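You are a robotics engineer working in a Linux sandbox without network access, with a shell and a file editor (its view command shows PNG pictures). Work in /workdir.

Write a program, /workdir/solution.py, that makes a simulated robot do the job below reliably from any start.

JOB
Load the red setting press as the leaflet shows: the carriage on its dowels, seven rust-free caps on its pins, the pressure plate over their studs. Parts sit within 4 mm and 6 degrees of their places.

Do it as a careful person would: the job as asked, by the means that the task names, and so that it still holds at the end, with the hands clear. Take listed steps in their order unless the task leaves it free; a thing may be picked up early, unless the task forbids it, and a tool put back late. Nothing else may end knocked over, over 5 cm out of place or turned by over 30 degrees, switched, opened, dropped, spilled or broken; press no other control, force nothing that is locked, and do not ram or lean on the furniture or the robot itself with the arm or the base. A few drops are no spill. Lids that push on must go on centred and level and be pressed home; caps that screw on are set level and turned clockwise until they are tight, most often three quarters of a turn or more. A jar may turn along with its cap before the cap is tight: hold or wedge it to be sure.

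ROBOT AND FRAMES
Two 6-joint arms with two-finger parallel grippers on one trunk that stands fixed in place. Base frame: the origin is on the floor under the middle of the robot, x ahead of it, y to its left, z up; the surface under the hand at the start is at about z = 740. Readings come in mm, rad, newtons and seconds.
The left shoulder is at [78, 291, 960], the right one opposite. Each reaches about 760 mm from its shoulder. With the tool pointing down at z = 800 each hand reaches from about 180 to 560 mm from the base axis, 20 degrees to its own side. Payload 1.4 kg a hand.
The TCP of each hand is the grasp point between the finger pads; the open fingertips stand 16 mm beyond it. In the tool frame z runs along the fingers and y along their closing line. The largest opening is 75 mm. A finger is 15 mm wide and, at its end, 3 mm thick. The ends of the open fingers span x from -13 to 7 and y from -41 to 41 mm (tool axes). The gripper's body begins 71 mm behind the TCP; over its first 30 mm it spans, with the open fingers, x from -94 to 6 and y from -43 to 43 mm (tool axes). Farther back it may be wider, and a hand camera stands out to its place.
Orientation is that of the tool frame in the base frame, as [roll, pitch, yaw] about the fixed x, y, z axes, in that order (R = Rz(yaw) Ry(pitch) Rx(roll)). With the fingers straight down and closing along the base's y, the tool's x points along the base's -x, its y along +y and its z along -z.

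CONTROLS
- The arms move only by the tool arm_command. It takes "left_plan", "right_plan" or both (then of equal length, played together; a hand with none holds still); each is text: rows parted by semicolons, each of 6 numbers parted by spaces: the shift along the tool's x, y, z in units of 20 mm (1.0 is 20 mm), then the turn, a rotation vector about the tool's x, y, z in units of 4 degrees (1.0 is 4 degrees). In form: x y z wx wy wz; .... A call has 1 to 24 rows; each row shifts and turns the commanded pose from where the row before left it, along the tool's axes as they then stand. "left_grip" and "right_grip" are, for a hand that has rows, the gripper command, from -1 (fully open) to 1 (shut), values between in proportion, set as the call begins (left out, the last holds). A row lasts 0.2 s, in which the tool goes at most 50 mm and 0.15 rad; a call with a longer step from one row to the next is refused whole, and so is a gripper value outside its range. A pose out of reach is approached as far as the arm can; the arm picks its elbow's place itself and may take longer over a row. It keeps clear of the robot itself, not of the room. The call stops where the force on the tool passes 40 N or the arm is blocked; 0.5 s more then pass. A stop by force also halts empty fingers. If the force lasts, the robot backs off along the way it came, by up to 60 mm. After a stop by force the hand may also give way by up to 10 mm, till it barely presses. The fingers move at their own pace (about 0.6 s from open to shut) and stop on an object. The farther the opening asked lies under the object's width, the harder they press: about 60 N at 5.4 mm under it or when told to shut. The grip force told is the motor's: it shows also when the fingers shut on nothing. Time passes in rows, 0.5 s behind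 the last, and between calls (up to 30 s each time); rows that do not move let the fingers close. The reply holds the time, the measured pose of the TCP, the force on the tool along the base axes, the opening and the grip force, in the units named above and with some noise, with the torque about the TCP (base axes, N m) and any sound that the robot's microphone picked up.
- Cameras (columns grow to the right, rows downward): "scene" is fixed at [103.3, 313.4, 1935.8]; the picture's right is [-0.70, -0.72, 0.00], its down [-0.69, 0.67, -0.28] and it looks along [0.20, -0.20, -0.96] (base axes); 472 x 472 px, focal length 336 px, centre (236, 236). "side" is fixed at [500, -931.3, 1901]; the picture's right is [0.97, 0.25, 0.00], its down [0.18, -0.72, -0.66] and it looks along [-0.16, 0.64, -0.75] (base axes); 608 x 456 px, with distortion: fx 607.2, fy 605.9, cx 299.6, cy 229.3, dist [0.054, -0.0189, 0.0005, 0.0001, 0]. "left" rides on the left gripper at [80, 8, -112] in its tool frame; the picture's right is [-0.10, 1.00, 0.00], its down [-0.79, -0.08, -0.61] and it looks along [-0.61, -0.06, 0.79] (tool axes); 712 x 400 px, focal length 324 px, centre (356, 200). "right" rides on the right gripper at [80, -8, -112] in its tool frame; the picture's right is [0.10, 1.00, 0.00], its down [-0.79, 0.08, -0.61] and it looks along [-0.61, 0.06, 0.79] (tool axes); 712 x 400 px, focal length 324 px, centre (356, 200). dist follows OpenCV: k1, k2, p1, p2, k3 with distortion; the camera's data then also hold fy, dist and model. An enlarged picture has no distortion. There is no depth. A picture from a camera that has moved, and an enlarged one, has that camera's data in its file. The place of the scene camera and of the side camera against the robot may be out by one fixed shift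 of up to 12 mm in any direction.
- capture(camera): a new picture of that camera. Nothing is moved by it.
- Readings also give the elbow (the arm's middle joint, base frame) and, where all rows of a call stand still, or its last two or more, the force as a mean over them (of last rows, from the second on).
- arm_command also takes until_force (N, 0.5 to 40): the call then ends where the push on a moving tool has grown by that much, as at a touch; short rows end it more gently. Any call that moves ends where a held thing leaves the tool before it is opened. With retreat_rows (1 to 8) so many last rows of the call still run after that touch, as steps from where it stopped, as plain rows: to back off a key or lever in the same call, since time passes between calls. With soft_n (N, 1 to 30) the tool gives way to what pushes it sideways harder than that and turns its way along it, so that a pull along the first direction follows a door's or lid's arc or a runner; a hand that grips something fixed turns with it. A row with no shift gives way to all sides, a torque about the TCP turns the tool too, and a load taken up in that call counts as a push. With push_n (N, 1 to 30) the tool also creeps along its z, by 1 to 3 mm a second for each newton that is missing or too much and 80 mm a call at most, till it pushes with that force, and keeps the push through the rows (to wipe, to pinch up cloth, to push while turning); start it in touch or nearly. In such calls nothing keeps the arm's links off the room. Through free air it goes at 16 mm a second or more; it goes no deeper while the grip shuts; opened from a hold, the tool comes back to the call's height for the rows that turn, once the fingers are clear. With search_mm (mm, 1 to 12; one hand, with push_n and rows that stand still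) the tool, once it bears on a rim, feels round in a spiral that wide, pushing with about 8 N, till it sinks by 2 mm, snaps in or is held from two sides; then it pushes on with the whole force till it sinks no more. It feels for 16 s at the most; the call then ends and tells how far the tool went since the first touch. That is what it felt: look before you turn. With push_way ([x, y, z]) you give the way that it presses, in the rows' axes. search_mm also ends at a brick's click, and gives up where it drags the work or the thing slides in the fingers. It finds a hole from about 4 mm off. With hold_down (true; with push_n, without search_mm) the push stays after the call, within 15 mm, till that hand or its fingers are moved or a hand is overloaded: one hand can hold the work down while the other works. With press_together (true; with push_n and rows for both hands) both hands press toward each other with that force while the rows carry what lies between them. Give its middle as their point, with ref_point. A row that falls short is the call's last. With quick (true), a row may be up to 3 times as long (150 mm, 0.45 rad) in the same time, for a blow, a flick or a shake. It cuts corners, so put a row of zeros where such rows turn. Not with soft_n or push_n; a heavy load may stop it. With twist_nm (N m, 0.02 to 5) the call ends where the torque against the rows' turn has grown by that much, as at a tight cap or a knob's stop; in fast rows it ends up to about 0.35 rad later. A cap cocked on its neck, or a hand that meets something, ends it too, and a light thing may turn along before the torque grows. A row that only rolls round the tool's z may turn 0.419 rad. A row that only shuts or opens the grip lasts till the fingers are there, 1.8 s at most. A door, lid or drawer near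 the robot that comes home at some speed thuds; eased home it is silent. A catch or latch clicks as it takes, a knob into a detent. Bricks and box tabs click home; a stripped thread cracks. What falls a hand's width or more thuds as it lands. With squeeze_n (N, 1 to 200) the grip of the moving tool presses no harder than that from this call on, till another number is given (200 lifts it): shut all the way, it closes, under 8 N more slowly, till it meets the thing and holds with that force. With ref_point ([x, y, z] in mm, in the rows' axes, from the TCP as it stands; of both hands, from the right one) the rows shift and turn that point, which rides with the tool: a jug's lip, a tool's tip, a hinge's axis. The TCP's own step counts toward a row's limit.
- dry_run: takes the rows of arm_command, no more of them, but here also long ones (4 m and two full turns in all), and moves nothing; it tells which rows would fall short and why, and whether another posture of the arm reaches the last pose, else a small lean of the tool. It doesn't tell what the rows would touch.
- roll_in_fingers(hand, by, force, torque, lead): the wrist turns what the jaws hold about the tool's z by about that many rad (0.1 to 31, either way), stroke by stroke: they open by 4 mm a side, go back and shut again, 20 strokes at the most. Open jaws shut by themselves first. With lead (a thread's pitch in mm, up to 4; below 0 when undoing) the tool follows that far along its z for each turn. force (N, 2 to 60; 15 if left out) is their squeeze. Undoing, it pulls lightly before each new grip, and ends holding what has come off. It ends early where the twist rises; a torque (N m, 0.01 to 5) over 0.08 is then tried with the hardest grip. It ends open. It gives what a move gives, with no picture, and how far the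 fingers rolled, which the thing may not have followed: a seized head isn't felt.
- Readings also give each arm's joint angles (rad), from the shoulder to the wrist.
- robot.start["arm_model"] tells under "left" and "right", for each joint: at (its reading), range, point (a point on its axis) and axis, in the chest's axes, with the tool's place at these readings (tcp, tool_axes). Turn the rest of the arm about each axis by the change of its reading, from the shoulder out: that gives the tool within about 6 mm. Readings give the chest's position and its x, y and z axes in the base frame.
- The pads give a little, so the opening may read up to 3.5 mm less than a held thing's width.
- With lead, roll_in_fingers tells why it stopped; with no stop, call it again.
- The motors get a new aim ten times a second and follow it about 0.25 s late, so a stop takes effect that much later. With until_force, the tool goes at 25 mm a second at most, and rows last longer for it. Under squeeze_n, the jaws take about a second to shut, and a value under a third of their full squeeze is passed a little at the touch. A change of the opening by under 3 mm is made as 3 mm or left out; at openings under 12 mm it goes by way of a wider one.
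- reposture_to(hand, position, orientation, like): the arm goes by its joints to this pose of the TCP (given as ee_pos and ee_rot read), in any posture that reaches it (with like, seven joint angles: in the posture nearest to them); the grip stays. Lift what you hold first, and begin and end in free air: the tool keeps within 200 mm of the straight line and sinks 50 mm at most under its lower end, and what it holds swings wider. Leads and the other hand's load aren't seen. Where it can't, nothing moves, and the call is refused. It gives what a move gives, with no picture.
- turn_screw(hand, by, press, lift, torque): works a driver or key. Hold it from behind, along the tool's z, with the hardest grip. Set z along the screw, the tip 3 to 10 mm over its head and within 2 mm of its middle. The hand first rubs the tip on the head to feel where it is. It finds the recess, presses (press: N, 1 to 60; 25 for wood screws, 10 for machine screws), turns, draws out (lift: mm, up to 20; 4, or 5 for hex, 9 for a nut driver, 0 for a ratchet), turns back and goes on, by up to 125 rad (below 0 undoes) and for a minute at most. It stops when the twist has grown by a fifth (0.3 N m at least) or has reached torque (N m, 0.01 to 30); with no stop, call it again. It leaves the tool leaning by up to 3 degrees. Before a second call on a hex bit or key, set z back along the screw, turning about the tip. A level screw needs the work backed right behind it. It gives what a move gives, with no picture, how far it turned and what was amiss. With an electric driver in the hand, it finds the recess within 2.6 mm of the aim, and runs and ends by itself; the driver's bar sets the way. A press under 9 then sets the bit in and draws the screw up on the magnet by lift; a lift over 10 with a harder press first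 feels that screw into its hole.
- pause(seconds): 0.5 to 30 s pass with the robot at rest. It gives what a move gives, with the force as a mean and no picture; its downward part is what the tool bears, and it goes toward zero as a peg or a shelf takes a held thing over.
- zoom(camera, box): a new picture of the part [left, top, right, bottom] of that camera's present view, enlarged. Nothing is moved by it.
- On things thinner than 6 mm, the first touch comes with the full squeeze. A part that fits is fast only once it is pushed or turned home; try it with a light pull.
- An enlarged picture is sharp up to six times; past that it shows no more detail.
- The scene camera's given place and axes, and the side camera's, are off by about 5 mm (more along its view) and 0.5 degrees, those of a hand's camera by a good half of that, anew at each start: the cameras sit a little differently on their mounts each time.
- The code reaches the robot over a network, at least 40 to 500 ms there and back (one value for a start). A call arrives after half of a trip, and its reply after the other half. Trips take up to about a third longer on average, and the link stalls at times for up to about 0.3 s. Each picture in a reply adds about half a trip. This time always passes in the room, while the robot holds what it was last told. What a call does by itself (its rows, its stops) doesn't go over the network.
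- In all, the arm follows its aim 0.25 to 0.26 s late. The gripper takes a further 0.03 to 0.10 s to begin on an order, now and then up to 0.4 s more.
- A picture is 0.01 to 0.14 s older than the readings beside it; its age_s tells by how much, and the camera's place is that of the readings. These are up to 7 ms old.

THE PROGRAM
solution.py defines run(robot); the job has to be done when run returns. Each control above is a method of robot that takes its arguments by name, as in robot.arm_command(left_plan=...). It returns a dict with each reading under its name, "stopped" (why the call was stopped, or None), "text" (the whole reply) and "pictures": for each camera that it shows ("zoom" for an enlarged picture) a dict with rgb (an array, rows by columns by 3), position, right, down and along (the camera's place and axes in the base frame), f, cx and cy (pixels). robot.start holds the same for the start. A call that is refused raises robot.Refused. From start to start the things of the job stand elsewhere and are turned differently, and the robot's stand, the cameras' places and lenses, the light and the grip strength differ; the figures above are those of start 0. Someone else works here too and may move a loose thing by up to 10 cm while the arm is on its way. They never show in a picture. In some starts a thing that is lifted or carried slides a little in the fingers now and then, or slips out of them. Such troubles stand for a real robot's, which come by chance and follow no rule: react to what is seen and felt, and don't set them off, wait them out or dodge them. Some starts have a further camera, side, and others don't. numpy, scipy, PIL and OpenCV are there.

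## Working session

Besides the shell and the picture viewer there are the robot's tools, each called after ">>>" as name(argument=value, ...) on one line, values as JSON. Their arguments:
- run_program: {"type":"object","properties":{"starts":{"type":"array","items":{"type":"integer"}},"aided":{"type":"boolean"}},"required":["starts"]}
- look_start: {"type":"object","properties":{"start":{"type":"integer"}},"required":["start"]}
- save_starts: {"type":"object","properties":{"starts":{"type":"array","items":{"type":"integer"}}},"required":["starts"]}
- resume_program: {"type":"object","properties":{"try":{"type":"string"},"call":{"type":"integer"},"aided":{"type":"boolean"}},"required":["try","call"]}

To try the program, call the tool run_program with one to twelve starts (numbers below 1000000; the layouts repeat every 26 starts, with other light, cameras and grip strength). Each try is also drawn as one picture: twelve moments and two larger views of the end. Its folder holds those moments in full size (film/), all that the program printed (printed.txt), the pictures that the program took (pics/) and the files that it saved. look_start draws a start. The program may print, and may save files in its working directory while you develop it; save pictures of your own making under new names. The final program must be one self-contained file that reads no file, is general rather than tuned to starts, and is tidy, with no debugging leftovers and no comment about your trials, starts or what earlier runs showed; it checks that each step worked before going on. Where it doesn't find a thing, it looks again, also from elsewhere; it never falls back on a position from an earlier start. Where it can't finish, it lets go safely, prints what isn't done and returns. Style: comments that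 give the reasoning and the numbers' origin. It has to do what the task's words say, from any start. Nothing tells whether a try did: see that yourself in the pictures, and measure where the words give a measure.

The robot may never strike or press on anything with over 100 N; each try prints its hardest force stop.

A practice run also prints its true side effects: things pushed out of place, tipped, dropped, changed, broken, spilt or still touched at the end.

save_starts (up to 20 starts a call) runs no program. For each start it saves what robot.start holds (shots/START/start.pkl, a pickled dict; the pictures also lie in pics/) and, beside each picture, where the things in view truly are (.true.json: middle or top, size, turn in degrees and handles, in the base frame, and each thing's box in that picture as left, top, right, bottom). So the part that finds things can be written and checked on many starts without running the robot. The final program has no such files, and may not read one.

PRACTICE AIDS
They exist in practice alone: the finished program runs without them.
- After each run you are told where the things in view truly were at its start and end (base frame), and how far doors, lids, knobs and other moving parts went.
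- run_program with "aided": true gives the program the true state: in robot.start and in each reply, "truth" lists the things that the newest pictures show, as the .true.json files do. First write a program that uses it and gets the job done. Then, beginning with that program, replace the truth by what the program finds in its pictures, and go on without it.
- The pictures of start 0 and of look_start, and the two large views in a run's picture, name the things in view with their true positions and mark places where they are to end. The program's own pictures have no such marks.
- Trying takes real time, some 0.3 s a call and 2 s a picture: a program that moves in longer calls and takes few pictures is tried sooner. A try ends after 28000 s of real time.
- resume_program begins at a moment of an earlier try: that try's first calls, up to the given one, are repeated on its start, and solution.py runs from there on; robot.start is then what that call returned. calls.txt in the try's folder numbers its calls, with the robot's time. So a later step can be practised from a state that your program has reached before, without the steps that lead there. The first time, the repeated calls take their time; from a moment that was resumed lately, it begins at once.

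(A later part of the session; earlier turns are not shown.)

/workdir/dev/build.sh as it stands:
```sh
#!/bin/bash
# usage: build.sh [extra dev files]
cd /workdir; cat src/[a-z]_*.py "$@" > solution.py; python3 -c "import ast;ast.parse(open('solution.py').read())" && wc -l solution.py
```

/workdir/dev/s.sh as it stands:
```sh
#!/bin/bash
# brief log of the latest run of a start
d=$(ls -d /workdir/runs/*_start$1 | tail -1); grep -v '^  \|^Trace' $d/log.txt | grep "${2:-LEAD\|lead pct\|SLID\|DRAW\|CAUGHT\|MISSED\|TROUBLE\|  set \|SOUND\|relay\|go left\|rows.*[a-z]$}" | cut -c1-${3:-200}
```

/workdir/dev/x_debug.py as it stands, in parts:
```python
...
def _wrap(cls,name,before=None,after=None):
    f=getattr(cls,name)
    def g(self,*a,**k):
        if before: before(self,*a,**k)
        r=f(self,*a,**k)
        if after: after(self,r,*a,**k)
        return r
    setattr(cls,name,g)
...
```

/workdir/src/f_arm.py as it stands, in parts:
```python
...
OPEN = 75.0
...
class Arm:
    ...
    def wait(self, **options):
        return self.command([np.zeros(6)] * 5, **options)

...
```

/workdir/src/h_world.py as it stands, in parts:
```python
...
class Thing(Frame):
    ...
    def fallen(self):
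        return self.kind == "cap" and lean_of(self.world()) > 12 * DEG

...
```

>>> run_program(starts=[208,210,212,216,220,228], aided=true)

```text
start 208: the program ran to its end; ended at 910 s after 472 calls; force stops 0; side effects: none; picture: runs/023_start208/film.png
truly, at the start (base frame, mm): setting carriage middle [296.0, 318.0, 769.0], turned -109.0 degrees; blue datum cap middle [350.0, -358.0, 779.0], turned -175.0 degrees; olive trial cap middle [370.0, -148.0, 779.0], turned 73.0 degrees; bright trial cap middle [221.0, -303.0, 779.0], turned 175.0 degrees; olive trial cap middle [271.0, -67.0, 779.0], turned 29.0 degrees; bright trial cap middle [578.0, -237.0, 779.0], turned 65.0 degrees; olive trial cap middle [262.0, -403.0, 779.0], turned -65.0 degrees; bright trial cap middle [247.0, -148.0, 779.0], turned -43.0 degrees; pressure plate middle [501.0, 421.0, 758.0], turned 63.0 degrees; corroded trial cap middle [359.0, -213.0, 785.0], turned -90.0 degrees; trial tray middle [390.0, -245.0, 755.0], turned -90.0 degrees; laundry crate middle [400.0, -695.0, 775.0], turned -90.0 degrees
truly, at the end (base frame, mm): setting carriage middle [405.0, 30.0, 803.0], turned -90.0 degrees; blue datum cap middle [405.0, 29.0, 826.0], turned 166.0 degrees; olive trial cap middle [404.0, -20.0, 826.0], turned -9.0 degrees; bright trial cap middle [362.0, 5.0, 826.0], turned -87.0 degrees; olive trial cap middle [362.0, 56.0, 826.0], turned -151.0 degrees; bright trial cap middle [448.0, 5.0, 826.0], turned 94.0 degrees; olive trial cap middle [448.0, 53.0, 826.0], turned -87.0 degrees; bright trial cap middle [405.0, 80.0, 826.0], turned 15.0 degrees; pressure plate middle [405.0, 30.0, 867.0], turned -31.0 degrees
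The press is loaded.
MB 347 real 685 cpu 174

start 210: the program ran to its end; ended at 277 s after 124 calls; force stops 0; side effects: none; picture: runs/023_start210/film.png
truly, at the start (base frame, mm): setting carriage middle [304.0, 259.0, 769.0], turned -157.0 degrees; blue datum cap middle [501.0, -191.0, 779.0], turned -64.0 degrees; olive trial cap middle [261.0, -117.0, 779.0], turned -140.0 degrees; bright trial cap middle [605.0, -293.0, 779.0], turned -49.0 degrees; olive trial cap middle [216.0, -215.0, 779.0], turned -179.0 degrees; bright trial cap middle [253.0, -454.0, 779.0], turned 112.0 degrees; olive trial cap middle [457.0, -416.0, 779.0], turned 162.0 degrees; bright trial cap middle [348.0, -192.0, 779.0], turned -25.0 degrees; pressure plate middle [540.0, 307.0, 758.0], turned 125.0 degrees; corroded trial cap middle [359.0, -263.0, 785.0], turned -90.0 degrees; trial tray middle [390.0, -295.0, 755.0], turned -90.0 degrees; laundry crate middle [400.0, -745.0, 775.0], turned -90.0 degrees
truly, at the end (base frame, mm): setting carriage middle [406.0, -20.0, 803.0], turned -90.0 degrees; blue datum cap middle [578.0, -222.0, 758.0], turned -118.0 degrees; olive trial cap middle [261.0, -117.0, 779.0], turned -140.0 degrees; bright trial cap middle [605.0, -293.0, 779.0], turned -49.0 degrees; olive trial cap middle [216.0, -215.0, 779.0], turned -179.0 degrees; bright trial cap middle [253.0, -454.0, 779.0], turned 112.0 degrees; olive trial cap middle [457.0, -416.0, 779.0], turned 162.0 degrees; bright trial cap middle [348.0, -192.0, 779.0], turned -25.0 degrees; pressure plate middle [540.0, 307.0, 758.0], turned 125.0 degrees
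Stopped: there is no hold for the cap. Not in place: the blue cap of pin 0, the olive cap of pin 1, the olive cap of pin 5, the olive cap of pin 3, the bright cap of pin 6, the bright cap of pin 2, the bright cap of pin 4, the pressure plate.
MB 337 real 313 cpu 94

start 212: the program ran to its end; ended at 1167 s after 435 calls; force stops 0; side effects: sp cap1 on the floor; picture: runs/023_start212/film.png
truly, at the start (base frame, mm): setting carriage middle [383.0, 650.0, 769.0], turned 109.0 degrees; blue datum cap middle [410.0, -29.0, 785.0], turned -132.0 degrees; olive trial cap middle [289.0, 129.0, 779.0], turned -91.0 degrees; bright trial cap middle [294.0, 185.0, 779.0], turned 2.0 degrees; olive trial cap middle [659.0, 64.0, 779.0], turned -117.0 degrees; bright trial cap middle [314.0, -125.0, 779.0], turned 177.0 degrees; olive trial cap middle [631.0, -55.0, 779.0], turned 33.0 degrees; bright trial cap middle [427.0, -158.0, 779.0], turned -114.0 degrees; pressure plate middle [571.0, 607.0, 758.0], turned -90.0 degrees; laundry crate middle [450.0, -445.0, 775.0], turned -90.0 degrees; trial tray middle [440.0, 5.0, 755.0], turned -90.0 degrees; corroded trial cap middle [408.0, 36.0, 785.0], turned -90.0 degrees
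truly, at the end (base frame, mm): setting carriage middle [455.0, 279.0, 803.0], turned -90.0 degrees; blue datum cap middle [455.0, 280.0, 826.0], turned -71.0 degrees; olive trial cap middle [68.0, 302.0, 18.0], turned -110.0 degrees; bright trial cap middle [294.0, 185.0, 779.0], turned 2.0 degrees; olive trial cap middle [455.0, 231.0, 826.0], turned 163.0 degrees; bright trial cap middle [314.0, -125.0, 779.0], turned 177.0 degrees; olive trial cap middle [498.0, 303.0, 826.0], turned 113.0 degrees; bright trial cap middle [427.0, -158.0, 779.0], turned -114.0 degrees; pressure plate middle [571.0, 607.0, 758.0], turned -90.0 degrees
Stopped: no such cap is to be seen. Not in place: the olive cap of pin 3, the bright cap of pin 6, the bright cap of pin 2, the bright cap of pin 4, the pressure plate.
MB 403 real 1246 cpu 647

start 216: the program ran to its end; ended at 862 s after 455 calls; force stops 0; side effects: none; picture: runs/023_start216/film.png
truly, at the start (base frame, mm): setting carriage middle [361.0, 502.0, 769.0], turned -67.0 degrees; blue datum cap middle [646.0, -207.0, 779.0], turned 55.0 degrees; olive trial cap middle [332.0, -261.0, 779.0], turned 131.0 degrees; bright trial cap middle [535.0, -294.0, 779.0], turned 144.0 degrees; olive trial cap middle [329.0, 146.0, 779.0], turned -51.0 degrees; bright trial cap middle [291.0, -41.0, 779.0], turned 111.0 degrees; olive trial cap middle [284.0, 24.0, 779.0], turned 7.0 degrees; bright trial cap middle [279.0, -153.0, 779.0], turned -134.0 degrees; pressure plate middle [578.0, 381.0, 758.0], turned -111.0 degrees; corroded trial cap middle [408.0, -113.0, 785.0], turned -90.0 degrees; laundry crate middle [450.0, -595.0, 775.0], turned -90.0 degrees; trial tray middle [440.0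, -145.0, 755.0], turned -90.0 degrees
truly, at the end (base frame, mm): setting carriage middle [456.0, 130.0, 803.0], turned -90.0 degrees; olive trial cap middle [456.0, 79.0, 826.0], turned 81.0 degrees; bright trial cap middle [413.0, 105.0, 826.0], turned -163.0 degrees; olive trial cap middle [498.0, 155.0, 826.0], turned -111.0 degrees; bright trial cap middle [498.0, 104.0, 826.0], turned 171.0 degrees; olive trial cap middle [412.0, 156.0, 826.0], turned -92.0 degrees; bright trial cap middle [455.0, 179.0, 826.0], turned -93.0 degrees; pressure plate middle [455.0, 129.0, 867.0], turned -150.0 degrees
The press is loaded.
MB 324 real 734 cpu 218

start 220: the program ran to its end; ended at 1289 s after 458 calls; force stops 0; side effects: sp cap1 on the floor; picture: runs/023_start220/film.png
truly, at the start (base frame, mm): setting carriage middle [414.0, 392.0, 769.0], turned -4.0 degrees; blue datum cap middle [585.0, -325.0, 779.0], turned -69.0 degrees; olive trial cap middle [345.0, -55.0, 779.0], turned 41.0 degrees; bright trial cap middle [522.0, -351.0, 779.0], turned -89.0 degrees; olive trial cap middle [467.0, -230.0, 785.0], turned -89.0 degrees; bright trial cap middle [517.0, -89.0, 779.0], turned 112.0 degrees; olive trial cap middle [394.0, -315.0, 779.0], turned -118.0 degrees; bright trial cap middle [713.0, -121.0, 779.0], turned -109.0 degrees; pressure plate middle [610.0, 357.0, 758.0], turned -74.0 degrees; laundry crate middle [500.0, -645.0, 775.0], turned -90.0 degrees; corroded trial cap middle [466.0, -167.0, 785.0], turned -89.0 degrees; trial tray middle [498.0, -198.0, 755.0], turned -89.0 degrees
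truly, at the end (base frame, mm): setting carriage middle [505.0, 79.0, 803.0], turned -90.0 degrees; blue datum cap middle [504.0, 79.0, 826.0], turned 75.0 degrees; olive trial cap middle [353.0, -68.0, 18.0], turned -101.0 degrees; bright trial cap middle [522.0, -351.0, 779.0], turned -89.0 degrees; olive trial cap middle [548.0, 104.0, 826.0], turned -120.0 degrees; bright trial cap middle [517.0, -89.0, 779.0], turned 112.0 degrees; olive trial cap middle [504.0, 28.0, 826.0], turned -7.0 degrees; bright trial cap middle [713.0, -121.0, 779.0], turned -109.0 degrees; pressure plate middle [610.0, 357.0, 758.0], turned -74.0 degrees
Stopped: no such cap is to be seen. Not in place: the olive cap of pin 3, the bright cap of pin 6, the bright cap of pin 2, the bright cap of pin 4, the pressure plate.
MB 341 real 1061 cpu 471

start 228: the program ran to its end; ended at 1591 s after 655 calls; force stops 0; side effects: none; picture: runs/023_start228/film.png
truly, at the start (base frame, mm): setting carriage middle [348.0, 533.0, 769.0], turned 53.0 degrees; blue datum cap middle [613.0, -209.0, 779.0], turned -24.0 degrees; olive trial cap middle [294.0, 252.0, 779.0], turned -156.0 degrees; bright trial cap middle [431.0, -204.0, 779.0], turned 133.0 degrees; olive trial cap middle [642.0, -37.0, 779.0], turned -137.0 degrees; bright trial cap middle [295.0, 110.0, 779.0], turned 159.0 degrees; olive trial cap middle [360.0, -254.0, 779.0], turned -25.0 degrees; bright trial cap middle [690.0, -118.0, 779.0], turned 81.0 degrees; pressure plate middle [567.0, 501.0, 758.0], turned -48.0 degrees; laundry crate middle [450.0, -545.0, 775.0], turned -90.0 degrees; corroded trial cap middle [408.0, -63.0, 785.0], turned -90.0 degrees; trial tray middle [440.0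, -95.0, 755.0], turned -90.0 degrees
truly, at the end (base frame, mm): setting carriage middle [455.0, 180.0, 803.0], turned -90.0 degrees; blue datum cap middle [454.0, 179.0, 826.0], turned 100.0 degrees; olive trial cap middle [411.0, 204.0, 826.0], turned 31.0 degrees; bright trial cap middle [455.0, 228.0, 826.0], turned 131.0 degrees; olive trial cap middle [454.0, 129.0, 826.0], turned -121.0 degrees; bright trial cap middle [497.0, 155.0, 826.0], turned -113.0 degrees; olive trial cap middle [497.0, 204.0, 826.0], turned 63.0 degrees; bright trial cap middle [411.0, 154.0, 826.0], turned 109.0 degrees; pressure plate middle [455.0, 179.0, 867.0], turned -90.0 degrees
The press is loaded.
MB 338 real 1072 cpu 309
```

```bash
cd /workdir && for s in 208 216 228; do echo == $s; dev/s.sh $s "LEAD\|lead pct\|DRAW\|CAUGHT\|MISSED\|TROUBLE\|SOUND\|go left\|rows.*[a-z]$\|found.*lean [1-9][0-9]" 150| head -30; done; dev/build.sh dev/x_debug.py
```

```text
== 208
[104] TROUBLE the cap has slipped out
[108]   found blue24 0.87 [ -75.5 -358.2   14.4] yaw -58.3 lean 88.3
[169]     go left [ 0.3 -1.6  1.5] [-1.  -0.1 -0.1] F [-0.1 -1.3 -2.8]
[172] TROUBLE the cap has slipped out
[175]   found olive25 0.84 [-152.  -126.1   21.8] yaw -58.3 lean 96.0
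[259]     right rows 6 {'until_force': 15.0} F [-1.1  0.   0.7] gap 23.8 out of reach
[259]     go left [  1.1  -0.7 -14.1] [ 0.1 -0.2  0.3] F [-1.1  0.   0.7]
[259] TROUBLE the hand was stopped (out of reach)
[270]     right rows 6 {'until_force': 15.0} F [-0.7 -0.2  0.3] gap 23.8 out of reach
[270]     go left [  0.5   0.6 -14. ] [ 0.2 -0.4  0.2] F [-0.7 -0.2  0.3]
[270] TROUBLE the hand was stopped (out of reach)
[472] lead pct [ 3.1  7.8 10.4 12.6]
== 216
[92]     go left [-1.1  1.6  2.1] [ 0.3 -0.   0.2] F [-0.3  0.3 -2.2]
[95] TROUBLE the cap has slipped out
[118]   found blue24 0.83 [ 135.6 -533.3   18.7] yaw 165.2 lean 90.1
[183] TROUBLE the cap has slipped out
[277]   found olive25 0.91 [-201.7  -94.8   16.1] yaw -109.4 lean 90.1
[455] lead pct [ 3.1  8.4 13.9 15.7]
== 228
[89]     go left [-1.4 -0.2 -0.4] [ 0.3  0.2 -0.2] F [-2.9 -0.3 -2. ]
[92] TROUBLE the cap has slipped out
[95]   found blue24 0.85 [ 114.2 -401.9   14.3] yaw -1.3 lean 88.0
[196]     go left [1.4 0.4 0.8] [ 0.1 -0.8  0. ] F [ 1.6  0.3 -1.5]
[199] TROUBLE the cap has slipped out
[202]   found olive25 0.91 [-140.2   89.7   15.7] yaw -97.9 lean 88.4
[327]     left rows 6 {'until_force': 15.0} F [0.2 0.1 1. ] gap 23.9 out of reach
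[327]     go left [ -1.    0.6 -33.9] [-0.1  0.4  0.3] F [0.2 0.1 1. ]
[327] TROUBLE the hand was stopped (out of reach)
[336]     left rows 6 {'until_force': 15.0} F [-0.1  1.   0.2] gap 23.9 out of reach
[336]     go left [ -1.8  -0.9 -32. ] [-0.2  0.1 -0.2] F [-0.1  1.   0.2]
[336] TROUBLE the hand was stopped (out of reach)
[345]     left rows 6 {'until_force': 15.0} F [-1.   0.3  0.5] gap 46.7 out of reach
[345]     go left [  0.3  -0.1 -26.8] [ 0.1  0.3 -0.4] F [-1.   0.3  0.5]
[345] TROUBLE the hand was stopped (out of reach)
[357]     right rows 6 {'until_force': 15.0} F [-0.4 -0.4 -0.1] gap 46.7 out of reach
[357]     go left [ -0.4  -2.  -30. ] [-0.1 -0.   0.1] F [-0.4 -0.4 -0.1]
[357] TROUBLE the hand was stopped (out of reach)
[370]     left rows 6 {'until_force': 15.0} F [ 0.1 -0.2  0.6] gap 23.9 out of reach
[370]     go left [ -1.6  -0.6 -34.6] [-0.3  0.5 -0.1] F [ 0.1 -0.2  0.6]
[370] TROUBLE the hand was stopped (out of reach)
[379]     left rows 6 {'until_force': 15.0} F [ 0.  -0.6 -1.1] gap 46.7 out of reach
[379]     go left [ -1.4   0.1 -27.6] [0.3 0.1 0. ] F [ 0.  -0.6 -1.1]
[379] TROUBLE the hand was stopped (out of reach)
[394]     right rows 6 {'until_force': 15.0} F [ 0.4 -0.8  1.2] gap 46.7 out of reach
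[394]     go left [  0.2  -0.5 -29.1] [-0.1 -0.   0.3] F [ 0.4 -0.8  1.2]
[394] TROUBLE the hand was stopped (out of reach)
[409]     left rows 7 {'until_force': 15.0} F [ 0.3 -0.7  0.8] gap 23.9 out of reach
[409]     go left [  0.8  -1.1 -43.4] [-0.3  0.5  0. ] F [ 0.3 -0.7  0.8]
[409] TROUBLE the hand was stopped (out of reach)
1910 solution.py
```

>>> run_program(starts=[237,240,241,248,250,252,255,257], aided=true)

```text
start 237: the program ran to its end; ended at 681 s after 358 calls; force stops 0; side effects: none; picture: runs/024_start237/film.png
truly, at the start (base frame, mm): setting carriage middle [360.0, 410.0, 769.0], turned 74.0 degrees; blue datum cap middle [650.0, -140.0, 779.0], turned -9.0 degrees; olive trial cap middle [309.0, -156.0, 779.0], turned -113.0 degrees; bright trial cap middle [441.0, -145.0, 779.0], turned 172.0 degrees; olive trial cap middle [608.0, -293.0, 779.0], turned -47.0 degrees; bright trial cap middle [278.0, -222.0, 779.0], turned 97.0 degrees; olive trial cap middle [430.0, -357.0, 779.0], turned -170.0 degrees; bright trial cap middle [654.0, -207.0, 779.0], turned 60.0 degrees; pressure plate middle [557.0, 330.0, 758.0], turned -62.0 degrees; corroded trial cap middle [408.0, -213.0, 785.0], turned -90.0 degrees; trial tray middle [440.0, -245.0, 755.0], turned -90.0 degrees; laundry crate middle [450.0, -695.0, 775.0], turned -90.0 degrees
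truly, at the end (base frame, mm): setting carriage middle [455.0, 30.0, 803.0], turned -90.0 degrees; blue datum cap middle [455.0, 30.0, 826.0], turned -58.0 degrees; olive trial cap middle [498.0, 55.0, 826.0], turned -83.0 degrees; bright trial cap middle [412.0, 4.0, 826.0], turned 92.0 degrees; olive trial cap middle [412.0, 54.0, 826.0], turned 3.0 degrees; bright trial cap middle [498.0, 4.0, 826.0], turned 126.0 degrees; olive trial cap middle [454.0, -21.0, 826.0], turned -70.0 degrees; bright trial cap middle [455.0, 78.0, 826.0], turned 89.0 degrees; pressure plate middle [455.0, 29.0, 867.0], turned -90.0 degrees
The press is loaded.
MB 340 real 480 cpu 94

start 240: the program ran to its end; ended at 892 s after 494 calls; force stops 0; side effects: none; picture: runs/024_start240/film.png
truly, at the start (base frame, mm): setting carriage middle [473.0, 319.0, 769.0], turned 105.0 degrees; blue datum cap middle [397.0, -90.0, 779.0], turned 19.0 degrees; olive trial cap middle [381.0, -442.0, 779.0], turned -172.0 degrees; bright trial cap middle [778.0, -354.0, 779.0], turned -46.0 degrees; olive trial cap middle [462.0, -443.0, 779.0], turned 159.0 degrees; bright trial cap middle [384.0, 23.0, 779.0], turned 92.0 degrees; olive trial cap middle [536.0, -414.0, 779.0], turned 97.0 degrees; bright trial cap middle [753.0, -229.0, 779.0], turned -31.0 degrees; pressure plate middle [719.0, 239.0, 758.0], turned -99.0 degrees; corroded trial cap middle [508.0, -263.0, 785.0], turned -90.0 degrees
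truly, at the end (base frame, mm): setting carriage middle [555.0, -21.0, 803.0], turned -90.0 degrees; blue datum cap middle [553.0, -22.0, 826.0], turned -43.0 degrees; olive trial cap middle [511.0, 3.0, 826.0], turned 174.0 degrees; bright trial cap middle [513.0, -46.0, 826.0], turned -77.0 degrees; olive trial cap middle [554.0, -71.0, 826.0], turned 160.0 degrees; bright trial cap middle [597.0, -46.0, 826.0], turned 42.0 degrees; olive trial cap middle [597.0, 3.0, 826.0], turned 177.0 degrees; bright trial cap middle [555.0, 28.0, 826.0], turned -21.0 degrees; pressure plate middle [554.0, -21.0, 867.0], turned -90.0 degrees
The press is loaded.
MB 322 real 634 cpu 139

start 241: the program ran to its end; ended at 836 s after 409 calls; force stops 0; side effects: none; picture: runs/024_start241/film.png
truly, at the start (base frame, mm): setting carriage middle [573.0, 22.0, 769.0], turned -88.0 degrees; blue datum cap middle [394.0, -543.0, 779.0], turned 45.0 degrees; olive trial cap middle [336.0, -614.0, 779.0], turned 133.0 degrees; bright trial cap middle [253.0, -403.0, 779.0], turned -117.0 degrees; olive trial cap middle [104.0, -588.0, 779.0], turned 28.0 degrees; bright trial cap middle [296.0, -225.0, 779.0], turned 82.0 degrees; olive trial cap middle [58.0, -513.0, 779.0], turned 97.0 degrees; bright trial cap middle [404.0, -635.0, 779.0], turned -7.0 degrees; pressure plate middle [692.0, -175.0, 758.0], turned -23.0 degrees; corroded trial cap middle [208.0, -440.0, 785.0], turned -135.0 degrees; trial tray middle [208.0, -485.0, 755.0], turned -135.0 degrees
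truly, at the end (base frame, mm): setting carriage middle [413.0, -300.0, 803.0], turned -135.0 degrees; blue datum cap middle [413.0, -300.0, 826.0], turned -68.0 degrees; olive trial cap middle [399.0, -252.0, 826.0], turned -144.0 degrees; bright trial cap middle [364.0, -286.0, 826.0], turned 128.0 degrees; olive trial cap middle [461.0, -313.0, 826.0], turned 33.0 degrees; bright trial cap middle [449.0, -264.0, 826.0], turned 176.0 degrees; olive trial cap middle [377.0, -334.0, 826.0], turned 53.0 degrees; pressure plate middle [412.0, -299.0, 867.0], turned -75.0 degrees; corroded trial cap middle [208.0, -440.0, 785.0], turned -135.0 degrees; trial tray middle [208.0, -485.0, 755.0], turned -135.0 degrees; laundry crate middle [-103.0, -810.0, 775.0], turned -135.0 degrees
The press is loaded.
MB 407 real 675 cpu 189

start 248: the program ran to its end; ended at 837 s after 483 calls; force stops 0; side effects: none; picture: runs/024_start248/film.png
truly, at the start (base frame, mm): setting carriage middle [413.0, 333.0, 769.0], turned 62.0 degrees; blue datum cap middle [747.0, -216.0, 779.0], turned 105.0 degrees; olive trial cap middle [464.0, -419.0, 779.0], turned -102.0 degrees; bright trial cap middle [345.0, -145.0, 779.0], turned -117.0 degrees; olive trial cap middle [347.0, -9.0, 779.0], turned -77.0 degrees; bright trial cap middle [539.0, -153.0, 779.0], turned 51.0 degrees; olive trial cap middle [426.0, -358.0, 779.0], turned -102.0 degrees; bright trial cap middle [728.0, -153.0, 779.0], turned -66.0 degrees; pressure plate middle [622.0, 327.0, 758.0], turned -155.0 degrees; corroded trial cap middle [459.0, -213.0, 785.0], turned -90.0 degrees; laundry crate middle [500.0, -695.0, 775.0], turned -90.0 degrees; trial tray middle [490.0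, -245.0, 755.0], turned -90.0 degrees
truly, at the end (base frame, mm): setting carriage middle [505.0, 30.0, 803.0], turned -90.0 degrees; blue datum cap middle [504.0, 31.0, 826.0], turned 144.0 degrees; olive trial cap middle [504.0, -19.0, 826.0], turned -93.0 degrees; bright trial cap middle [548.0, 6.0, 826.0], turned -88.0 degrees; olive trial cap middle [547.0, 55.0, 826.0], turned -108.0 degrees; bright trial cap middle [505.0, 80.0, 826.0], turned -10.0 degrees; olive trial cap middle [461.0, 54.0, 826.0], turned 6.0 degrees; bright trial cap middle [461.0, 6.0, 826.0], turned -98.0 degrees; pressure plate middle [504.0, 29.0, 867.0], turned -150.0 degrees
The press is loaded.
MB 319 real 577 cpu 109

start 250: the program ran to its end; ended at 529 s after 279 calls; force stops 0; side effects: none; picture: runs/024_start250/film.png
truly, at the start (base frame, mm): setting carriage middle [409.0, 284.0, 769.0], turned 121.0 degrees; blue datum cap middle [717.0, -200.0, 779.0], turned 13.0 degrees; olive trial cap middle [353.0, -4.0, 779.0], turned 59.0 degrees; bright trial cap middle [395.0, -277.0, 785.0], turned -90.0 degrees; olive trial cap middle [634.0, -152.0, 779.0], turned 133.0 degrees; bright trial cap middle [377.0, -103.0, 779.0], turned 154.0 degrees; olive trial cap middle [443.0, -408.0, 779.0], turned 23.0 degrees; bright trial cap middle [479.0, -347.0, 779.0], turned -176.0 degrees; pressure plate middle [616.0, 296.0, 758.0], turned 2.0 degrees; corroded trial cap middle [458.0, -214.0, 785.0], turned -90.0 degrees; trial tray middle [490.0, -245.0, 755.0], turned -90.0 degrees; laundry crate middle [500.0, -695.0, 775.0], turned -90.0 degrees
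truly, at the end (base frame, mm): setting carriage middle [505.0, 30.0, 803.0], turned -90.0 degrees; blue datum cap middle [505.0, 30.0, 826.0], turned 22.0 degrees; olive trial cap middle [547.0, 55.0, 826.0], turned 121.0 degrees; bright trial cap middle [395.0, -277.0, 785.0], turned -90.0 degrees; olive trial cap middle [686.0, -145.0, 758.0], turned 79.0 degrees; bright trial cap middle [377.0, -103.0, 779.0], turned 154.0 degrees; olive trial cap middle [504.0, -21.0, 826.0], turned 23.0 degrees; bright trial cap middle [479.0, -347.0, 779.0], turned -176.0 degrees; pressure plate middle [616.0, 296.0, 758.0], turned 2.0 degrees
Stopped: there is no hold for the cap. Not in place: the olive cap of pin 3, the bright cap of pin 6, the bright cap of pin 2, the bright cap of pin 4, the pressure plate.
MB 317 real 472 cpu 117

start 252: the program ran to its end; ended at 695 s after 413 calls; force stops 0; side effects: none; picture: runs/024_start252/film.png
truly, at the start (base frame, mm): setting carriage middle [317.0, 518.0, 769.0], turned 66.0 degrees; blue datum cap middle [687.0, 37.0, 779.0], turned 47.0 degrees; olive trial cap middle [338.0, 53.0, 779.0], turned 68.0 degrees; bright trial cap middle [225.0, -69.0, 779.0], turned -55.0 degrees; olive trial cap middle [523.0, 54.0, 779.0], turned -98.0 degrees; bright trial cap middle [257.0, -158.0, 779.0], turned 37.0 degrees; olive trial cap middle [257.0, 160.0, 779.0], turned 83.0 degrees; bright trial cap middle [228.0, 59.0, 779.0], turned 7.0 degrees; pressure plate middle [522.0, 499.0, 758.0], turned 22.0 degrees; laundry crate middle [400.0, -495.0, 775.0], turned -90.0 degrees; trial tray middle [390.0, -45.0, 755.0], turned -90.0 degrees; corroded trial cap middle [358.0, -13.0, 785.0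], turned -90.0 degrees; two-way radio middle [790.0, -220.0, 832.0], turned -105.0 degrees
truly, at the end (base frame, mm): setting carriage middle [405.0, 230.0, 803.0], turned -90.0 degrees; olive trial cap middle [404.0, 178.0, 826.0], turned 30.0 degrees; bright trial cap middle [448.0, 204.0, 826.0], turned 6.0 degrees; olive trial cap middle [361.0, 253.0, 826.0], turned -117.0 degrees; bright trial cap middle [406.0, 280.0, 826.0], turned 64.0 degrees; olive trial cap middle [448.0, 254.0, 826.0], turned -156.0 degrees; bright trial cap middle [362.0, 206.0, 826.0], turned 158.0 degrees; pressure plate middle [405.0, 229.0, 867.0], turned -31.0 degrees
The press is loaded.
MB 325 real 532 cpu 108

start 255: the program ran to its end; ended at 547 s after 335 calls; force stops 0; side effects: none; picture: runs/024_start255/film.png
truly, at the start (base frame, mm): setting carriage middle [325.0, 556.0, 769.0], turned -6.0 degrees; blue datum cap middle [325.0, -135.0, 779.0], turned 50.0 degrees; olive trial cap middle [420.0, 103.0, 779.0], turned -150.0 degrees; bright trial cap middle [331.0, 304.0, 779.0], turned -114.0 degrees; olive trial cap middle [298.0, 240.0, 779.0], turned 100.0 degrees; bright trial cap middle [623.0, 19.0, 779.0], turned 75.0 degrees; olive trial cap middle [535.0, 111.0, 779.0], turned -11.0 degrees; bright trial cap middle [508.0, -130.0, 779.0], turned -135.0 degrees; pressure plate middle [577.0, 534.0, 758.0], turned -99.0 degrees; corroded trial cap middle [408.0, 37.0, 785.0], turned -90.0 degrees; trial tray middle [440.0, 5.0, 755.0], turned -90.0 degrees
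truly, at the end (base frame, mm): setting carriage middle [454.0, 280.0, 803.0], turned -90.0 degrees; blue datum cap middle [454.0, 281.0, 826.0], turned 123.0 degrees; olive trial cap middle [454.0, 229.0, 826.0], turned 90.0 degrees; bright trial cap middle [497.0, 256.0, 826.0], turned -44.0 degrees; olive trial cap middle [496.0, 305.0, 826.0], turned -160.0 degrees; bright trial cap middle [411.0, 256.0, 826.0], turned 145.0 degrees; olive trial cap middle [411.0, 305.0, 826.0], turned -111.0 degrees; bright trial cap middle [454.0, 329.0, 826.0], turned -146.0 degrees; pressure plate middle [454.0, 280.0, 867.0], turned -90.0 degrees
The press is loaded.
MB 341 real 457 cpu 92

start 257: the program ran to its end; ended at 725 s after 373 calls; force stops 0; side effects: none; picture: runs/024_start257/film.png
truly, at the start (base frame, mm): setting carriage middle [271.0, 362.0, 769.0], turned 121.0 degrees; blue datum cap middle [365.0, -355.0, 779.0], turned -124.0 degrees; olive trial cap middle [211.0, -345.0, 779.0], turned 133.0 degrees; bright trial cap middle [278.0, -331.0, 779.0], turned -1.0 degrees; olive trial cap middle [231.0, -35.0, 779.0], turned -109.0 degrees; bright trial cap middle [201.0, 35.0, 779.0], turned 57.0 degrees; olive trial cap middle [520.0, -117.0, 779.0], turned -117.0 degrees; bright trial cap middle [564.0, -185.0, 779.0], turned -106.0 degrees; pressure plate middle [459.0, 441.0, 758.0], turned 4.0 degrees; laundry crate middle [350.0, -645.0, 775.0], turned -90.0 degrees; corroded trial cap middle [309.0, -163.0, 785.0], turned -90.0 degrees; trial tray middle [340.0, -195.0, 755.0], turned -90.0 degrees
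truly, at the end (base frame, mm): setting carriage middle [355.0, 81.0, 803.0], turned -90.0 degrees; blue datum cap middle [356.0, 79.0, 826.0], turned -133.0 degrees; olive trial cap middle [312.0, 104.0, 826.0], turned -56.0 degrees; bright trial cap middle [313.0, 55.0, 826.0], turned -18.0 degrees; olive trial cap middle [397.0, 106.0, 826.0], turned -68.0 degrees; bright trial cap middle [356.0, 129.0, 826.0], turned 0.0 degrees; olive trial cap middle [355.0, 31.0, 826.0], turned 174.0 degrees; bright trial cap middle [399.0, 55.0, 826.0], turned -64.0 degrees; pressure plate middle [354.0, 79.0, 867.0], turned -90.0 degrees
The press is loaded.
MB 323 real 554 cpu 121
```

```bash
cd /workdir && for s in 237 240 241 248 250 252 255 257; do echo == $s; dev/s.sh $s "LEAD\|SLID\|DRAW\|CAUGHT\|MISSED\|TROUBLE\|SOUND\|go left\|rows.*[a-z]$\|found.*lean [1-9][0-9]" 130| uniq -f1 | head -9; done; grep -v LEAD runs/024_start250/log.txt | grep -B14 -A8 -m1 "slipped" | cut -c1-170
```

```text
== 237
[92]   SLID blue21 [-0.8  0.1 -2.1] [ 0.2 -0.9 -0.4] gap 14.0
[199]   SLID olive20 [-0.2 -0.1 -1.6] [-0.1 -0.8  0.1] gap 13.8
[303]   SLID brigh17 [-1.6 -0.1 -0.6] [-0.5 -0.7  0.5] gap 14.2
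== 240
[39]     left rows 9 {} F [-1.8  0.1 -0.2] gap 0.0 stopped in row 6 (left hand): the held thing left the tool; the commanded pose 
[39]     go left [-0.1 -0.9 29.2] [-0.2 -0.2 -0.1] F [-1.8  0.1 -0.2]
[39] TROUBLE the hand was stopped (stopped in row 6 (left hand): the held thing left the tool; the commanded pose is now the measu
[83]     LEAD [ 9.2 -4.  10. ] [-1.8 -2.5  0.3] [-36.1  30.1  71.2  40.   12.3 -12.3]
[84]     LEAD [ 7.  -1.4  9.7] [-1.1 -2.7  0.6] [-37.9  57.3  38.7  49.2  22.5 -28.1]
[85]     LEAD [ 8.4 -2.  13. ] [-1.3 -2.9  0.7] [-38.1  54.6  45.6  45.8  23.4 -28.3]
[87]     LEAD [ 7.8 -2.3  9.9] [-1.1 -2.7  0.3] [-38.   55.4  43.3  47.6  23.3 -28.6]
[89]     LEAD [ 8.  -3.2 13. ] [-1.6 -2.9  0.8] [-38.1  53.5  46.7  45.3  23.3 -28.5]
[92]     LEAD [ 8.1 -2.5  9.5] [-0.7 -2.1  0.3] [-38.2  55.7  60.1  30.2  23.  -28.8]
== 241
[40]   pic26 fixed olive16:0.81/1.0/0 olive17:0.77/0.8/0 brigh18:0.83/1.0/0 brigh19:0.77/1.0/0 | no: pre:0.32/0.3/0 cap:0.28/0.9/1
[59]     right rows 9 {} F [ 2.2  0.6 -0.4] gap 0.0 stopped in row 7 (right hand): the held thing left the tool; the commanded pos
[59]     go left [ 0.6 -0.8  4.4] [-0.4  0.  -0.1] F [ 2.2  0.6 -0.4]
[59] TROUBLE the hand was stopped (stopped in row 7 (right hand): the held thing left the tool; the commanded pose is now the meas
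[85]     LEAD [7.5 3.  9.5] [ 0.9 -2.5 -0.4] [ 37.9  57.   44.9  44.6 -21.9  35.3]
[118]   SLID blue21 [ 2.9  0.1 -4.2] [ 0.4 -1.8 -0.4] gap 14.0
[150]     right rows 9 {} F [-0.2  0.3 -0.7] gap 0.0 stopped in row 5 (right hand): the held thing left the tool; the commanded po
[150]     go left [-0.1 -0.5 43.7] [-0.1 -0.1 -0.1] F [-0.2  0.3 -0.7]
[150] TROUBLE the hand was stopped (stopped in row 5 (right hand): the held thing left the tool; the commanded pose is now the mea
== 248
== 250
[103]   SLID blue18 [-0.9  0.  -2.2] [-0.1 -1.1  0.1] gap 14.3
[107]   SLID blue18 [ 2.7 -0.  -0.6] [ 0.1 -1.3 -0.2] gap 13.8
[129]     go left [-0.5 -0.7 -0.9] [-0.2  0.   0.3] F [0.6 0.8 1.3]
[151]     left rows 9 {} F [ 0.3 -0.3 -2.1] gap 0.0 stopped in row 8 (left hand): the held thing left the tool; the commanded pose
[151]     go left [0.  0.9 1.7] [-0.1  0.   0.1] F [ 0.3 -0.3 -2.1]
[151] TROUBLE the hand was stopped (stopped in row 8 (left hand): the held thing left the tool; the commanded pose is now the meas
[205]   SLID olive22 [ 0.6 -0.1 -2. ] [ 0.1 -0.7 -0.1] gap 14.1
[242]     right rows 9 {} F [-1.2 -0.5 -0.9] gap 0.0 stopped in row 5 (right hand): the held thing left the tool; the commanded po
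[242]     go left [-1.8 -0.1 34. ] [ 0.2 -0.   0.1] F [-1.2 -0.5 -0.9]
== 252
[85]     LEAD [ 4.6  2.8 14.4] [ 0.9 -1.9  0. ] [25.6 69.3 35.1 14.5 12.2 -6.6]
[86]     LEAD [ 5.   3.  13.2] [ 1. -2. -0.] [25.7 68.3 35.  13.3 12.1 -6.7]
[87]   SLID blue17 [-1.8  0.1 -1. ] [ 0.2 -0.1 -0.4] gap 13.9
[90]   SLID blue17 [ 0.8 -0.  -1.7] [ 0.  -0.7  0. ] gap 13.9
[101]     LEAD [ 4.3  3.8 12. ] [ 1.7 -1.2 -0.3] [ 60.8  49.   80.8 -11.3 -18.9   9.7]
[172]   SLID olive20 [-4.1  0.   1.7] [-0.2  1.8  0.1] gap 13.9
[175]   SLID olive20 [ 1.3  0.2 -1. ] [ 0.2 -1.6 -0. ] gap 13.9
[214]   SLID olive18 [-3.  -0.   1.3] [-0.2 -1.2  0.2] gap 14.1
[242]     go left [-0.  -0.8 -1.4] [-0.   0.1  0.1] F [-0.9 -1.1 -2.1]
== 255
[73]   SLID blue22 [-7.1  0.2  1.7] [ 0.2 -0.4 -0.1] gap 14.2
[140]   SLID olive20 [ 0.2  0.2 -2. ] [-0.2 -1.   0.2] gap 14.0
[175]   SLID olive21 [ 0.7  0.1 -1.4] [-0.2 -0.1  0.3] gap 14.0
[213]   SLID brigh16 [ 0.5 -0.1 -1.5] [-0.4 -0.7  0.2] gap 14.0
[243]   SLID brigh23 [ 0.3 -0.2 -1.6] [-0.2 -0.9  0.2] gap 14.0
[283]   SLID brigh18 [ 0.3 -0.5 -1.8] [-0.1 -1.1  0. ] gap 14.0
== 257
[210]   SLID olive21 [-2.  -0.2  0.3] [ 0.1 -0.8 -0.1] gap 14.1
[313]   SLID brigh22 [ 1.1 -0.1 -1.8] [-0.4 -1.   0.2] gap 13.8
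```

```bash
cd /workdir && grep "plan olive25" runs/023_start228/log.txt | uniq -f1 | cut -c1-150 | head -14; grep "plan olive25" runs/023_start208/log.txt | uniq -f1| cut -c1-150 | head -8; sed -n '/^327[ :.]/,+3p' runs/023_start228/calls.txt | cut -c1-600; grep -n "" runs/023_start228/calls.txt | sed -n 327,329p | cut -c1-700
```

```text
[202] plan olive25 [-140.2   89.7   15.7] yaw -97.9 lean 88.4 cost 8.9 left  tilt -23 head -143 direct
[248] plan olive25 [-140.1   89.7   15.7] yaw -98.1 lean 88.4 cost 9.5 left  tilt -23 head -143 direct
[315] plan olive25 [-141.1   90.1   18.1] yaw 140.1 lean 89.6 cost 10.5 left  tilt -20 head -142 direct
[322] plan olive25 [-141.    90.    18.1] yaw 140.3 lean 89.6 cost 10.4 left  tilt -20 head -142 direct
[327] plan olive25 [-141.    90.1   18. ] yaw 140.8 lean 89.6 cost 16.5 left  tilt -20 head -142 direct
[331] plan olive25 [-141.    90.1   18. ] yaw 141.2 lean 89.5 cost 16.5 left  tilt -20 head -142 direct
[336] plan olive25 [-141.    90.1   17.9] yaw 142.0 lean 89.6 cost 20.8 left SIDE tilt 40 head 39 relay [-162.  300.] lean 0
[341] plan olive25 [-140.9   90.1   17.8] yaw 142.6 lean 89.5 cost 20.7 left SIDE tilt 40 head 38 relay [-162.  300.] lean 0
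[345] plan olive25 [-140.9   90.    17.9] yaw 141.3 lean 89.6 cost 22.1 right SIDE tilt 40 head 38 relay [-162. -420.] lean 0
[352] plan olive25 [-140.8   90.1   17.9] yaw 142.4 lean 89.7 cost 22.0 right SIDE tilt 40 head 39 relay [-162. -420.] lean 0
[357] plan olive25 [-140.8   90.    17.9] yaw 141.3 lean 89.7 cost 22.9 left  tilt -25 head -142 direct
[365] plan olive25 [-140.8   90.1   17.8] yaw 140.3 lean 89.7 cost 22.9 left  tilt -20 head -142 direct
[370] plan olive25 [-140.8   90.1   17.8] yaw 141.0 lean 89.7 cost 26.9 left SIDE tilt 40 head 39 relay [-162.  300.] lean 0
[374] plan olive25 [-140.8   90.1   17.8] yaw 139.0 lean 89.7 cost 26.4 left SIDE tilt 40 head 39 relay [-162.  300.] lean 0
[175] plan olive25 [-152.  -126.1   21.8] yaw -58.3 lean 96.0 cost 20.6 left SIDE tilt 46 head -66 relay [-27. 225.] lean 0
[216] plan olive25 [-152.1 -126.1   21.4] yaw -68.0 lean 94.7 cost 12.5 right  tilt -15 head 113 direct
[250] plan olive25 [-153.6 -124.8   15.8] yaw 94.8 lean 88.8 cost 7.5 right  tilt -9 head 114 direct
[252] plan olive25 [-151.1 -126.6   16.1] yaw 108.6 lean 88.0 cost 6.7 right  tilt -8 head 115 direct
[259] plan olive25 [-151.8 -127.    16.8] yaw 117.3 lean 88.5 cost 12.9 right  tilt -8 head 114 direct
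[263] plan olive25 [-151.8 -126.9   16.7] yaw 119.5 lean 88.4 cost 12.8 right  tilt -8 head 114 direct
[270] plan olive25 [-151.9 -127.    16.9] yaw 122.9 lean 88.5 cost 17.9 left SIDE tilt 39 head -66 relay [-27. 225.] lean 0
[278] plan olive25 [-151.9 -127.1   17. ] yaw 117.8 lean 88.5 cost 17.6 left SIDE tilt 39 head -66 relay [-27. 225.] lean 0
327 740.4 s arm_command
328 746.8 s arm_command
329 752.3 s arm_command
330 754.2 s arm_command
327:327 740.4 s arm_command
328:328 746.8 s arm_command
329:329 752.3 s arm_command
```

```bash
cd /workdir && for f in runs/0{0,1}*/log.txt runs/024*/log.txt; do awk -v f=$f '/\] plan /{p=$0} /rows.*held thing left/{r=$0; getline g; sub(/.*cost/,"",p); split(g,a,"[][]"); print substr(f,6,12), $1, name, p, "| left", a[4]} /\] take /{name=$3}' $f; done 2>/dev/null | cut -c1-150; grep -v LEAD runs/024_start250/log.txt | awk '/^\[242\]/{f=1} f' | head -12 | cut -c1-170
```

```text
015_start104 [479] plate15  0.3 left tilt 25 head 2 direct | left -1.2 -0.7 24.5
016_start134 [42] carri14  2.2 left tilt 15 head 139 direct | left -0.4 -0.3 13. 
016_start134 [128] olive17  0.4 left tilt 25 head -120 direct | left -1.4 -0.5 35.6
016_start134 [396] plate15  0.9 left tilt 35 head 30 direct | left -0.6 -0.6 43.9
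017_start159 [104] blue23  6.4 right tilt 60 head 50 direct | left 2.2 1.3 4.8
024_start240 [39] carri14  9.5 left  tilt 25 head -45 relay [-87. 330.] lean 0 | left -0.1 -0.9 29.2
024_start240 [451] plate15  1.9 left  tilt 50 head -10 direct | left  0.2 -1.   3.1
024_start241 [59] carri13  3.3 right  tilt 35 head 2 direct | left  0.6 -0.8  4.4
024_start241 [150] olive16  0.1 right  tilt 25 head -20 direct | left -0.1 -0.5 43.7
024_start250 [151] olive16  0.4 left  tilt 30 head -90 direct | left 0.  0.9 1.7
024_start250 [242] olive23  2.2 right  tilt 55 head 60 direct | left -1.8 -0.1 34. 
[242]     right rows 9 {} F [-1.2 -0.5 -0.9] gap 0.0 stopped in row 5 (right hand): the held thing left the tool; the commanded pose is now the measured one
[242]     go left [-1.8 -0.1 34. ] [ 0.2 -0.   0.1] F [-1.2 -0.5 -0.9]
[242] TROUBLE the hand was stopped (stopped in row 5 (right hand): the held thing left the tool; the commanded pose is now the measured one)
[243]     right rows 5 {'right_grip': 1.0} F [ 0.5 -0.7 -0.2] gap 0.0 
[245]   pic92 right press12:0.79/0.2/2 carri14:0.89/0.2/2 blue18:0.88/0.8/0 brigh21:0.88/0.2/0 olive22:0.90/0.8/0 olive24:0.88/0.6/0 | no:  
[245]   found olive25 0.90 [ 145.7 -169.2   16.5] yaw -25.6 lean 89.6
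[245] plan olive25 [ 145.7 -169.2   16.5] yaw -25.6 lean 89.6 cost inf
[247]   pic93 right press12:0.94/0.2/1 olive25:0.86/0.9/1 | no:  
[247] inspected olive25 True [ 144.5 -168.9   17.2] yaw -28.0 lean 89.4 TRUE olive  [686.0, -145.0, 758.0] y79.0 t90
[247] plan olive25 [ 144.5 -168.9   17.2] yaw -28.0 lean 89.4 cost inf
[247] TROUBLE there is no hold for the cap
[247] plan olive25 [ 144.5 -168.9   17.2] yaw -28.0 lean 89.4 cost inf
```

```bash
cd /workdir && grep -h -B1 "\] take \(blue\|olive\|brigh\)" runs/01[5-7]*/log.txt runs/024*/log.txt | grep -o "tilt -\?[0-9]*" | awk '{print int(($2+2)/5)*5}' | sort -n | uniq -c | tr '\n' ';'; echo; cat dev/t_fall.py; cat dev/layouts.py | head -30; cat dev/t_plan.py
```

```text
      1 -5;     11 0;      1 5;      1 10;      8 20;     41 25;     22 30;     12 35;     16 40;     10 45;      9 50;      8 55;      6 60;      1 65;      1 70;
exec(open('/workdir/dev/t_plan.py').read().split("if __name__")[0])
def trial(s,rng):
    j=make(s);w=j.world
    car=[t for t in w.things if t.kind=='carriage'][0];car.T=w.press.T@pose((0,0,BED));car.seated=True
    caps=[t for t in w.things if t.kind=='cap' and t.colour()!='rusty'];t=caps[rng.integers(len(caps))]
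    others=Room([(o.shape,o.world()) for o in w.things if o is not t]+[(SHAPES['bench'],shifted(w.press.T,-2*UP))]);p0=t.T[:3,3].copy()
    for _ in range(200):
        a=rng.uniform(0,6.3);T=flat(*(p0[:2]+rng.uniform(30,60)*np.array([np.cos(a),np.sin(a)])+rng.normal(0,10,2)),TABLE,a+rng.normal(0,.4))@tipped(90)
        if others.each(apply(T,t.balls[:,:3])).min()>0 and apply(inv(w.press.T),T[:3,3])[0]>-215: break
    else: return
    t.T=T;seat=Seat(car,pose((*PINS[0],COLLAR)),46,92.);txt='';t0=time.time()
    base=min(ARM_BASE.values(),key=lambda b:np.linalg.norm(b-T[:3,3]));v=(t.middle()-base)[:2]
    where=f"{s} at {apply(inv(w.press.T),t.middle())[:2].round()} r{np.linalg.norm(v):.0f} dir {wrap(math.atan2(T[1,2],T[0,2])-math.atan2(v[1],v[0]))/DEG:.0f}"
    for _ in range(5):
        c,a,H,G,goal=j.plan(t,seat)
        if not a: txt+=' INF';break
        txt+=f" {a.hand[0].upper()}{'side' if H is SIDE_HOLDS else 'end'}{tl(t.T@G):.0f}:{c:.0f}"
        t.T=goal.world()
        if goal is seat: break
    print(where,txt,f'{time.time()-t0:.0f}s',flush=True)
rng=np.random.default_rng(int(sys.argv[1]))
for _ in range(int(sys.argv[2])): trial(rng.integers(26),rng)
import json,numpy as np
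def truth(s):
    T={}
    for c in ('scene','side','left','right'):
        for x in json.load(open(f'/workdir/shots/{s}/pics/000_{c}.true.json'))['things']:
            T[(x['name'],tuple(x['centre']))]=x
    return list(T.values())
def press(s):
    t=[x for x in truth(s) if x['name']=='trial tray'][0]
    yaw=0 if abs(t['yaw']+90)<5 else -np.pi/4
    R=np.array([[np.cos(yaw),-np.sin(yaw)],[np.sin(yaw),np.cos(yaw)]])
    c=np.array(t['centre'][:2])
    if yaw==0: c=np.array([round((c[0]-40)/50)*50+40,round((c[1]-5)/50)*50+5])
    return c+R@[20,275],yaw
if __name__=='__main__':
  L,Rr=np.array([60,300]),np.array([60,-300])
  for s in range(26):
    b,yaw=press(s);T=truth(s);R=np.array([[np.cos(yaw),-np.sin(yaw)],[np.sin(yaw),np.cos(yaw)]])
    d=lambda p:f"{np.linalg.norm(p[:2]-L):.0f}/{np.linalg.norm(p[:2]-Rr):.0f}"
    g=lambda n:[np.array(x['centre']) for x in T if n in x['name'] and 'corr' not in x['name']]
    print(s,b.round(),'bed',d(b),'car',d(g('carriage')[0]),'pl',d(g('plate')[0]),'caps',' '.join(d(p) for p in g('cap')))
  import matplotlib
exec(open('/workdir/dev/env.py').read())
def make(s):
    class R: start=pickle.load(open(f'/workdir/shots/{s}/start.pkl','rb'))
    j=Job(R);w=j.world;T=truth(s);b,yaw=press(s)
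    if yaw: b={7:np.array([404,-318]),17:np.array([468,-233])}[s]
    else: b=b+[-5,0]
    w.press=Thing(w.belief,'press',flat(*b,740,yaw));w.things.append(w.press);seen=set()
    for x in T:
        k=x['name'].split()[-1]
        if k in KINDS and (k,x['centre'][0]//4,x['centre'][1]//4) not in seen and not any(t.kind==k and np.linalg.norm(t.T[:2,3]-x['centre'][:2])<5 for t in w.things):
            t=Thing(w.belief,k,flat(*x['centre'][:2],x['foot_top_z'][0],(x['yaw']+90)*DEG));t.score=.9
            if k=='cap': t.votes={x['name'].split()[0].replace('corroded','rusty'):1}
            w.things.append(t)
    return j
def tl(T): return math.degrees(math.atan2(-T[2,0],-T[2,2]))
def sim(s):
    j=make(s);w=j.world;out=[];t0=time.time()
    def do(kind,col,seat):
        txt=''
        for _ in range(3):
            th=[t for t in w.things if t.kind==kind and t.colour()==col and not t.seated]
            if not th: out.append('none');return
            P=[j.plan(t,seat) for t in th];i=int(np.argmin([p[0] for p in P]));c,a,H,G,goal=P[i];t=th[i]
            if a: txt+=f"{a.hand[0].upper()}{tl(t.T@G):.0f}:{c:.0f}"+('' if goal is seat else '>')
            if not np.isfinite(c): txt='INF'+str(apply(inv(w.press.T),t.T[:3,3])[:2].round().astype(int).tolist());goal=seat
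            t.T=goal.world()
            if goal is seat: t.seated=True;out.append(txt);return t
    car=do('carriage',None,Seat(w.press,pose((0,0,BED)),18,LIFT))
    for col,pins in (("blue", (0,)), ("olive", (1, 5, 3)), ("bright", (6, 2, 4))):
        for p in pins: do('cap',col,Seat(car,pose((*PINS[p],COLLAR)),46,92.))
    do('plate',None,Seat(car,pose((0,0,COLLAR+CAP_SHOULDER)),15,40.))
    print(s,' '.join(out),f'{time.time()-t0:.0f}s',flush=True)
if __name__=='__main__':
    for s in map(int,sys.argv[1:]): sim(s)
```

```bash
cd /workdir && cat > dev/x_soft.py <<'E'

# ---- test: a gentler grip on standing caps
def _open(self,gap):
    return self.wait(**{self.hand+"_grip":1-gap/(OPEN/2)},**({'squeeze_n':DBG.get('sq',200)} if gap==0 else {}))
Arm.open=_open
_wrap(Job,'take',lambda s,a,t,*x:DBG.update(sq=15 if t.kind=='cap' and not t.fallen() else 200))
E
dev/build.sh dev/x_debug.py dev/x_soft.py
```

```text
1916 solution.py
```

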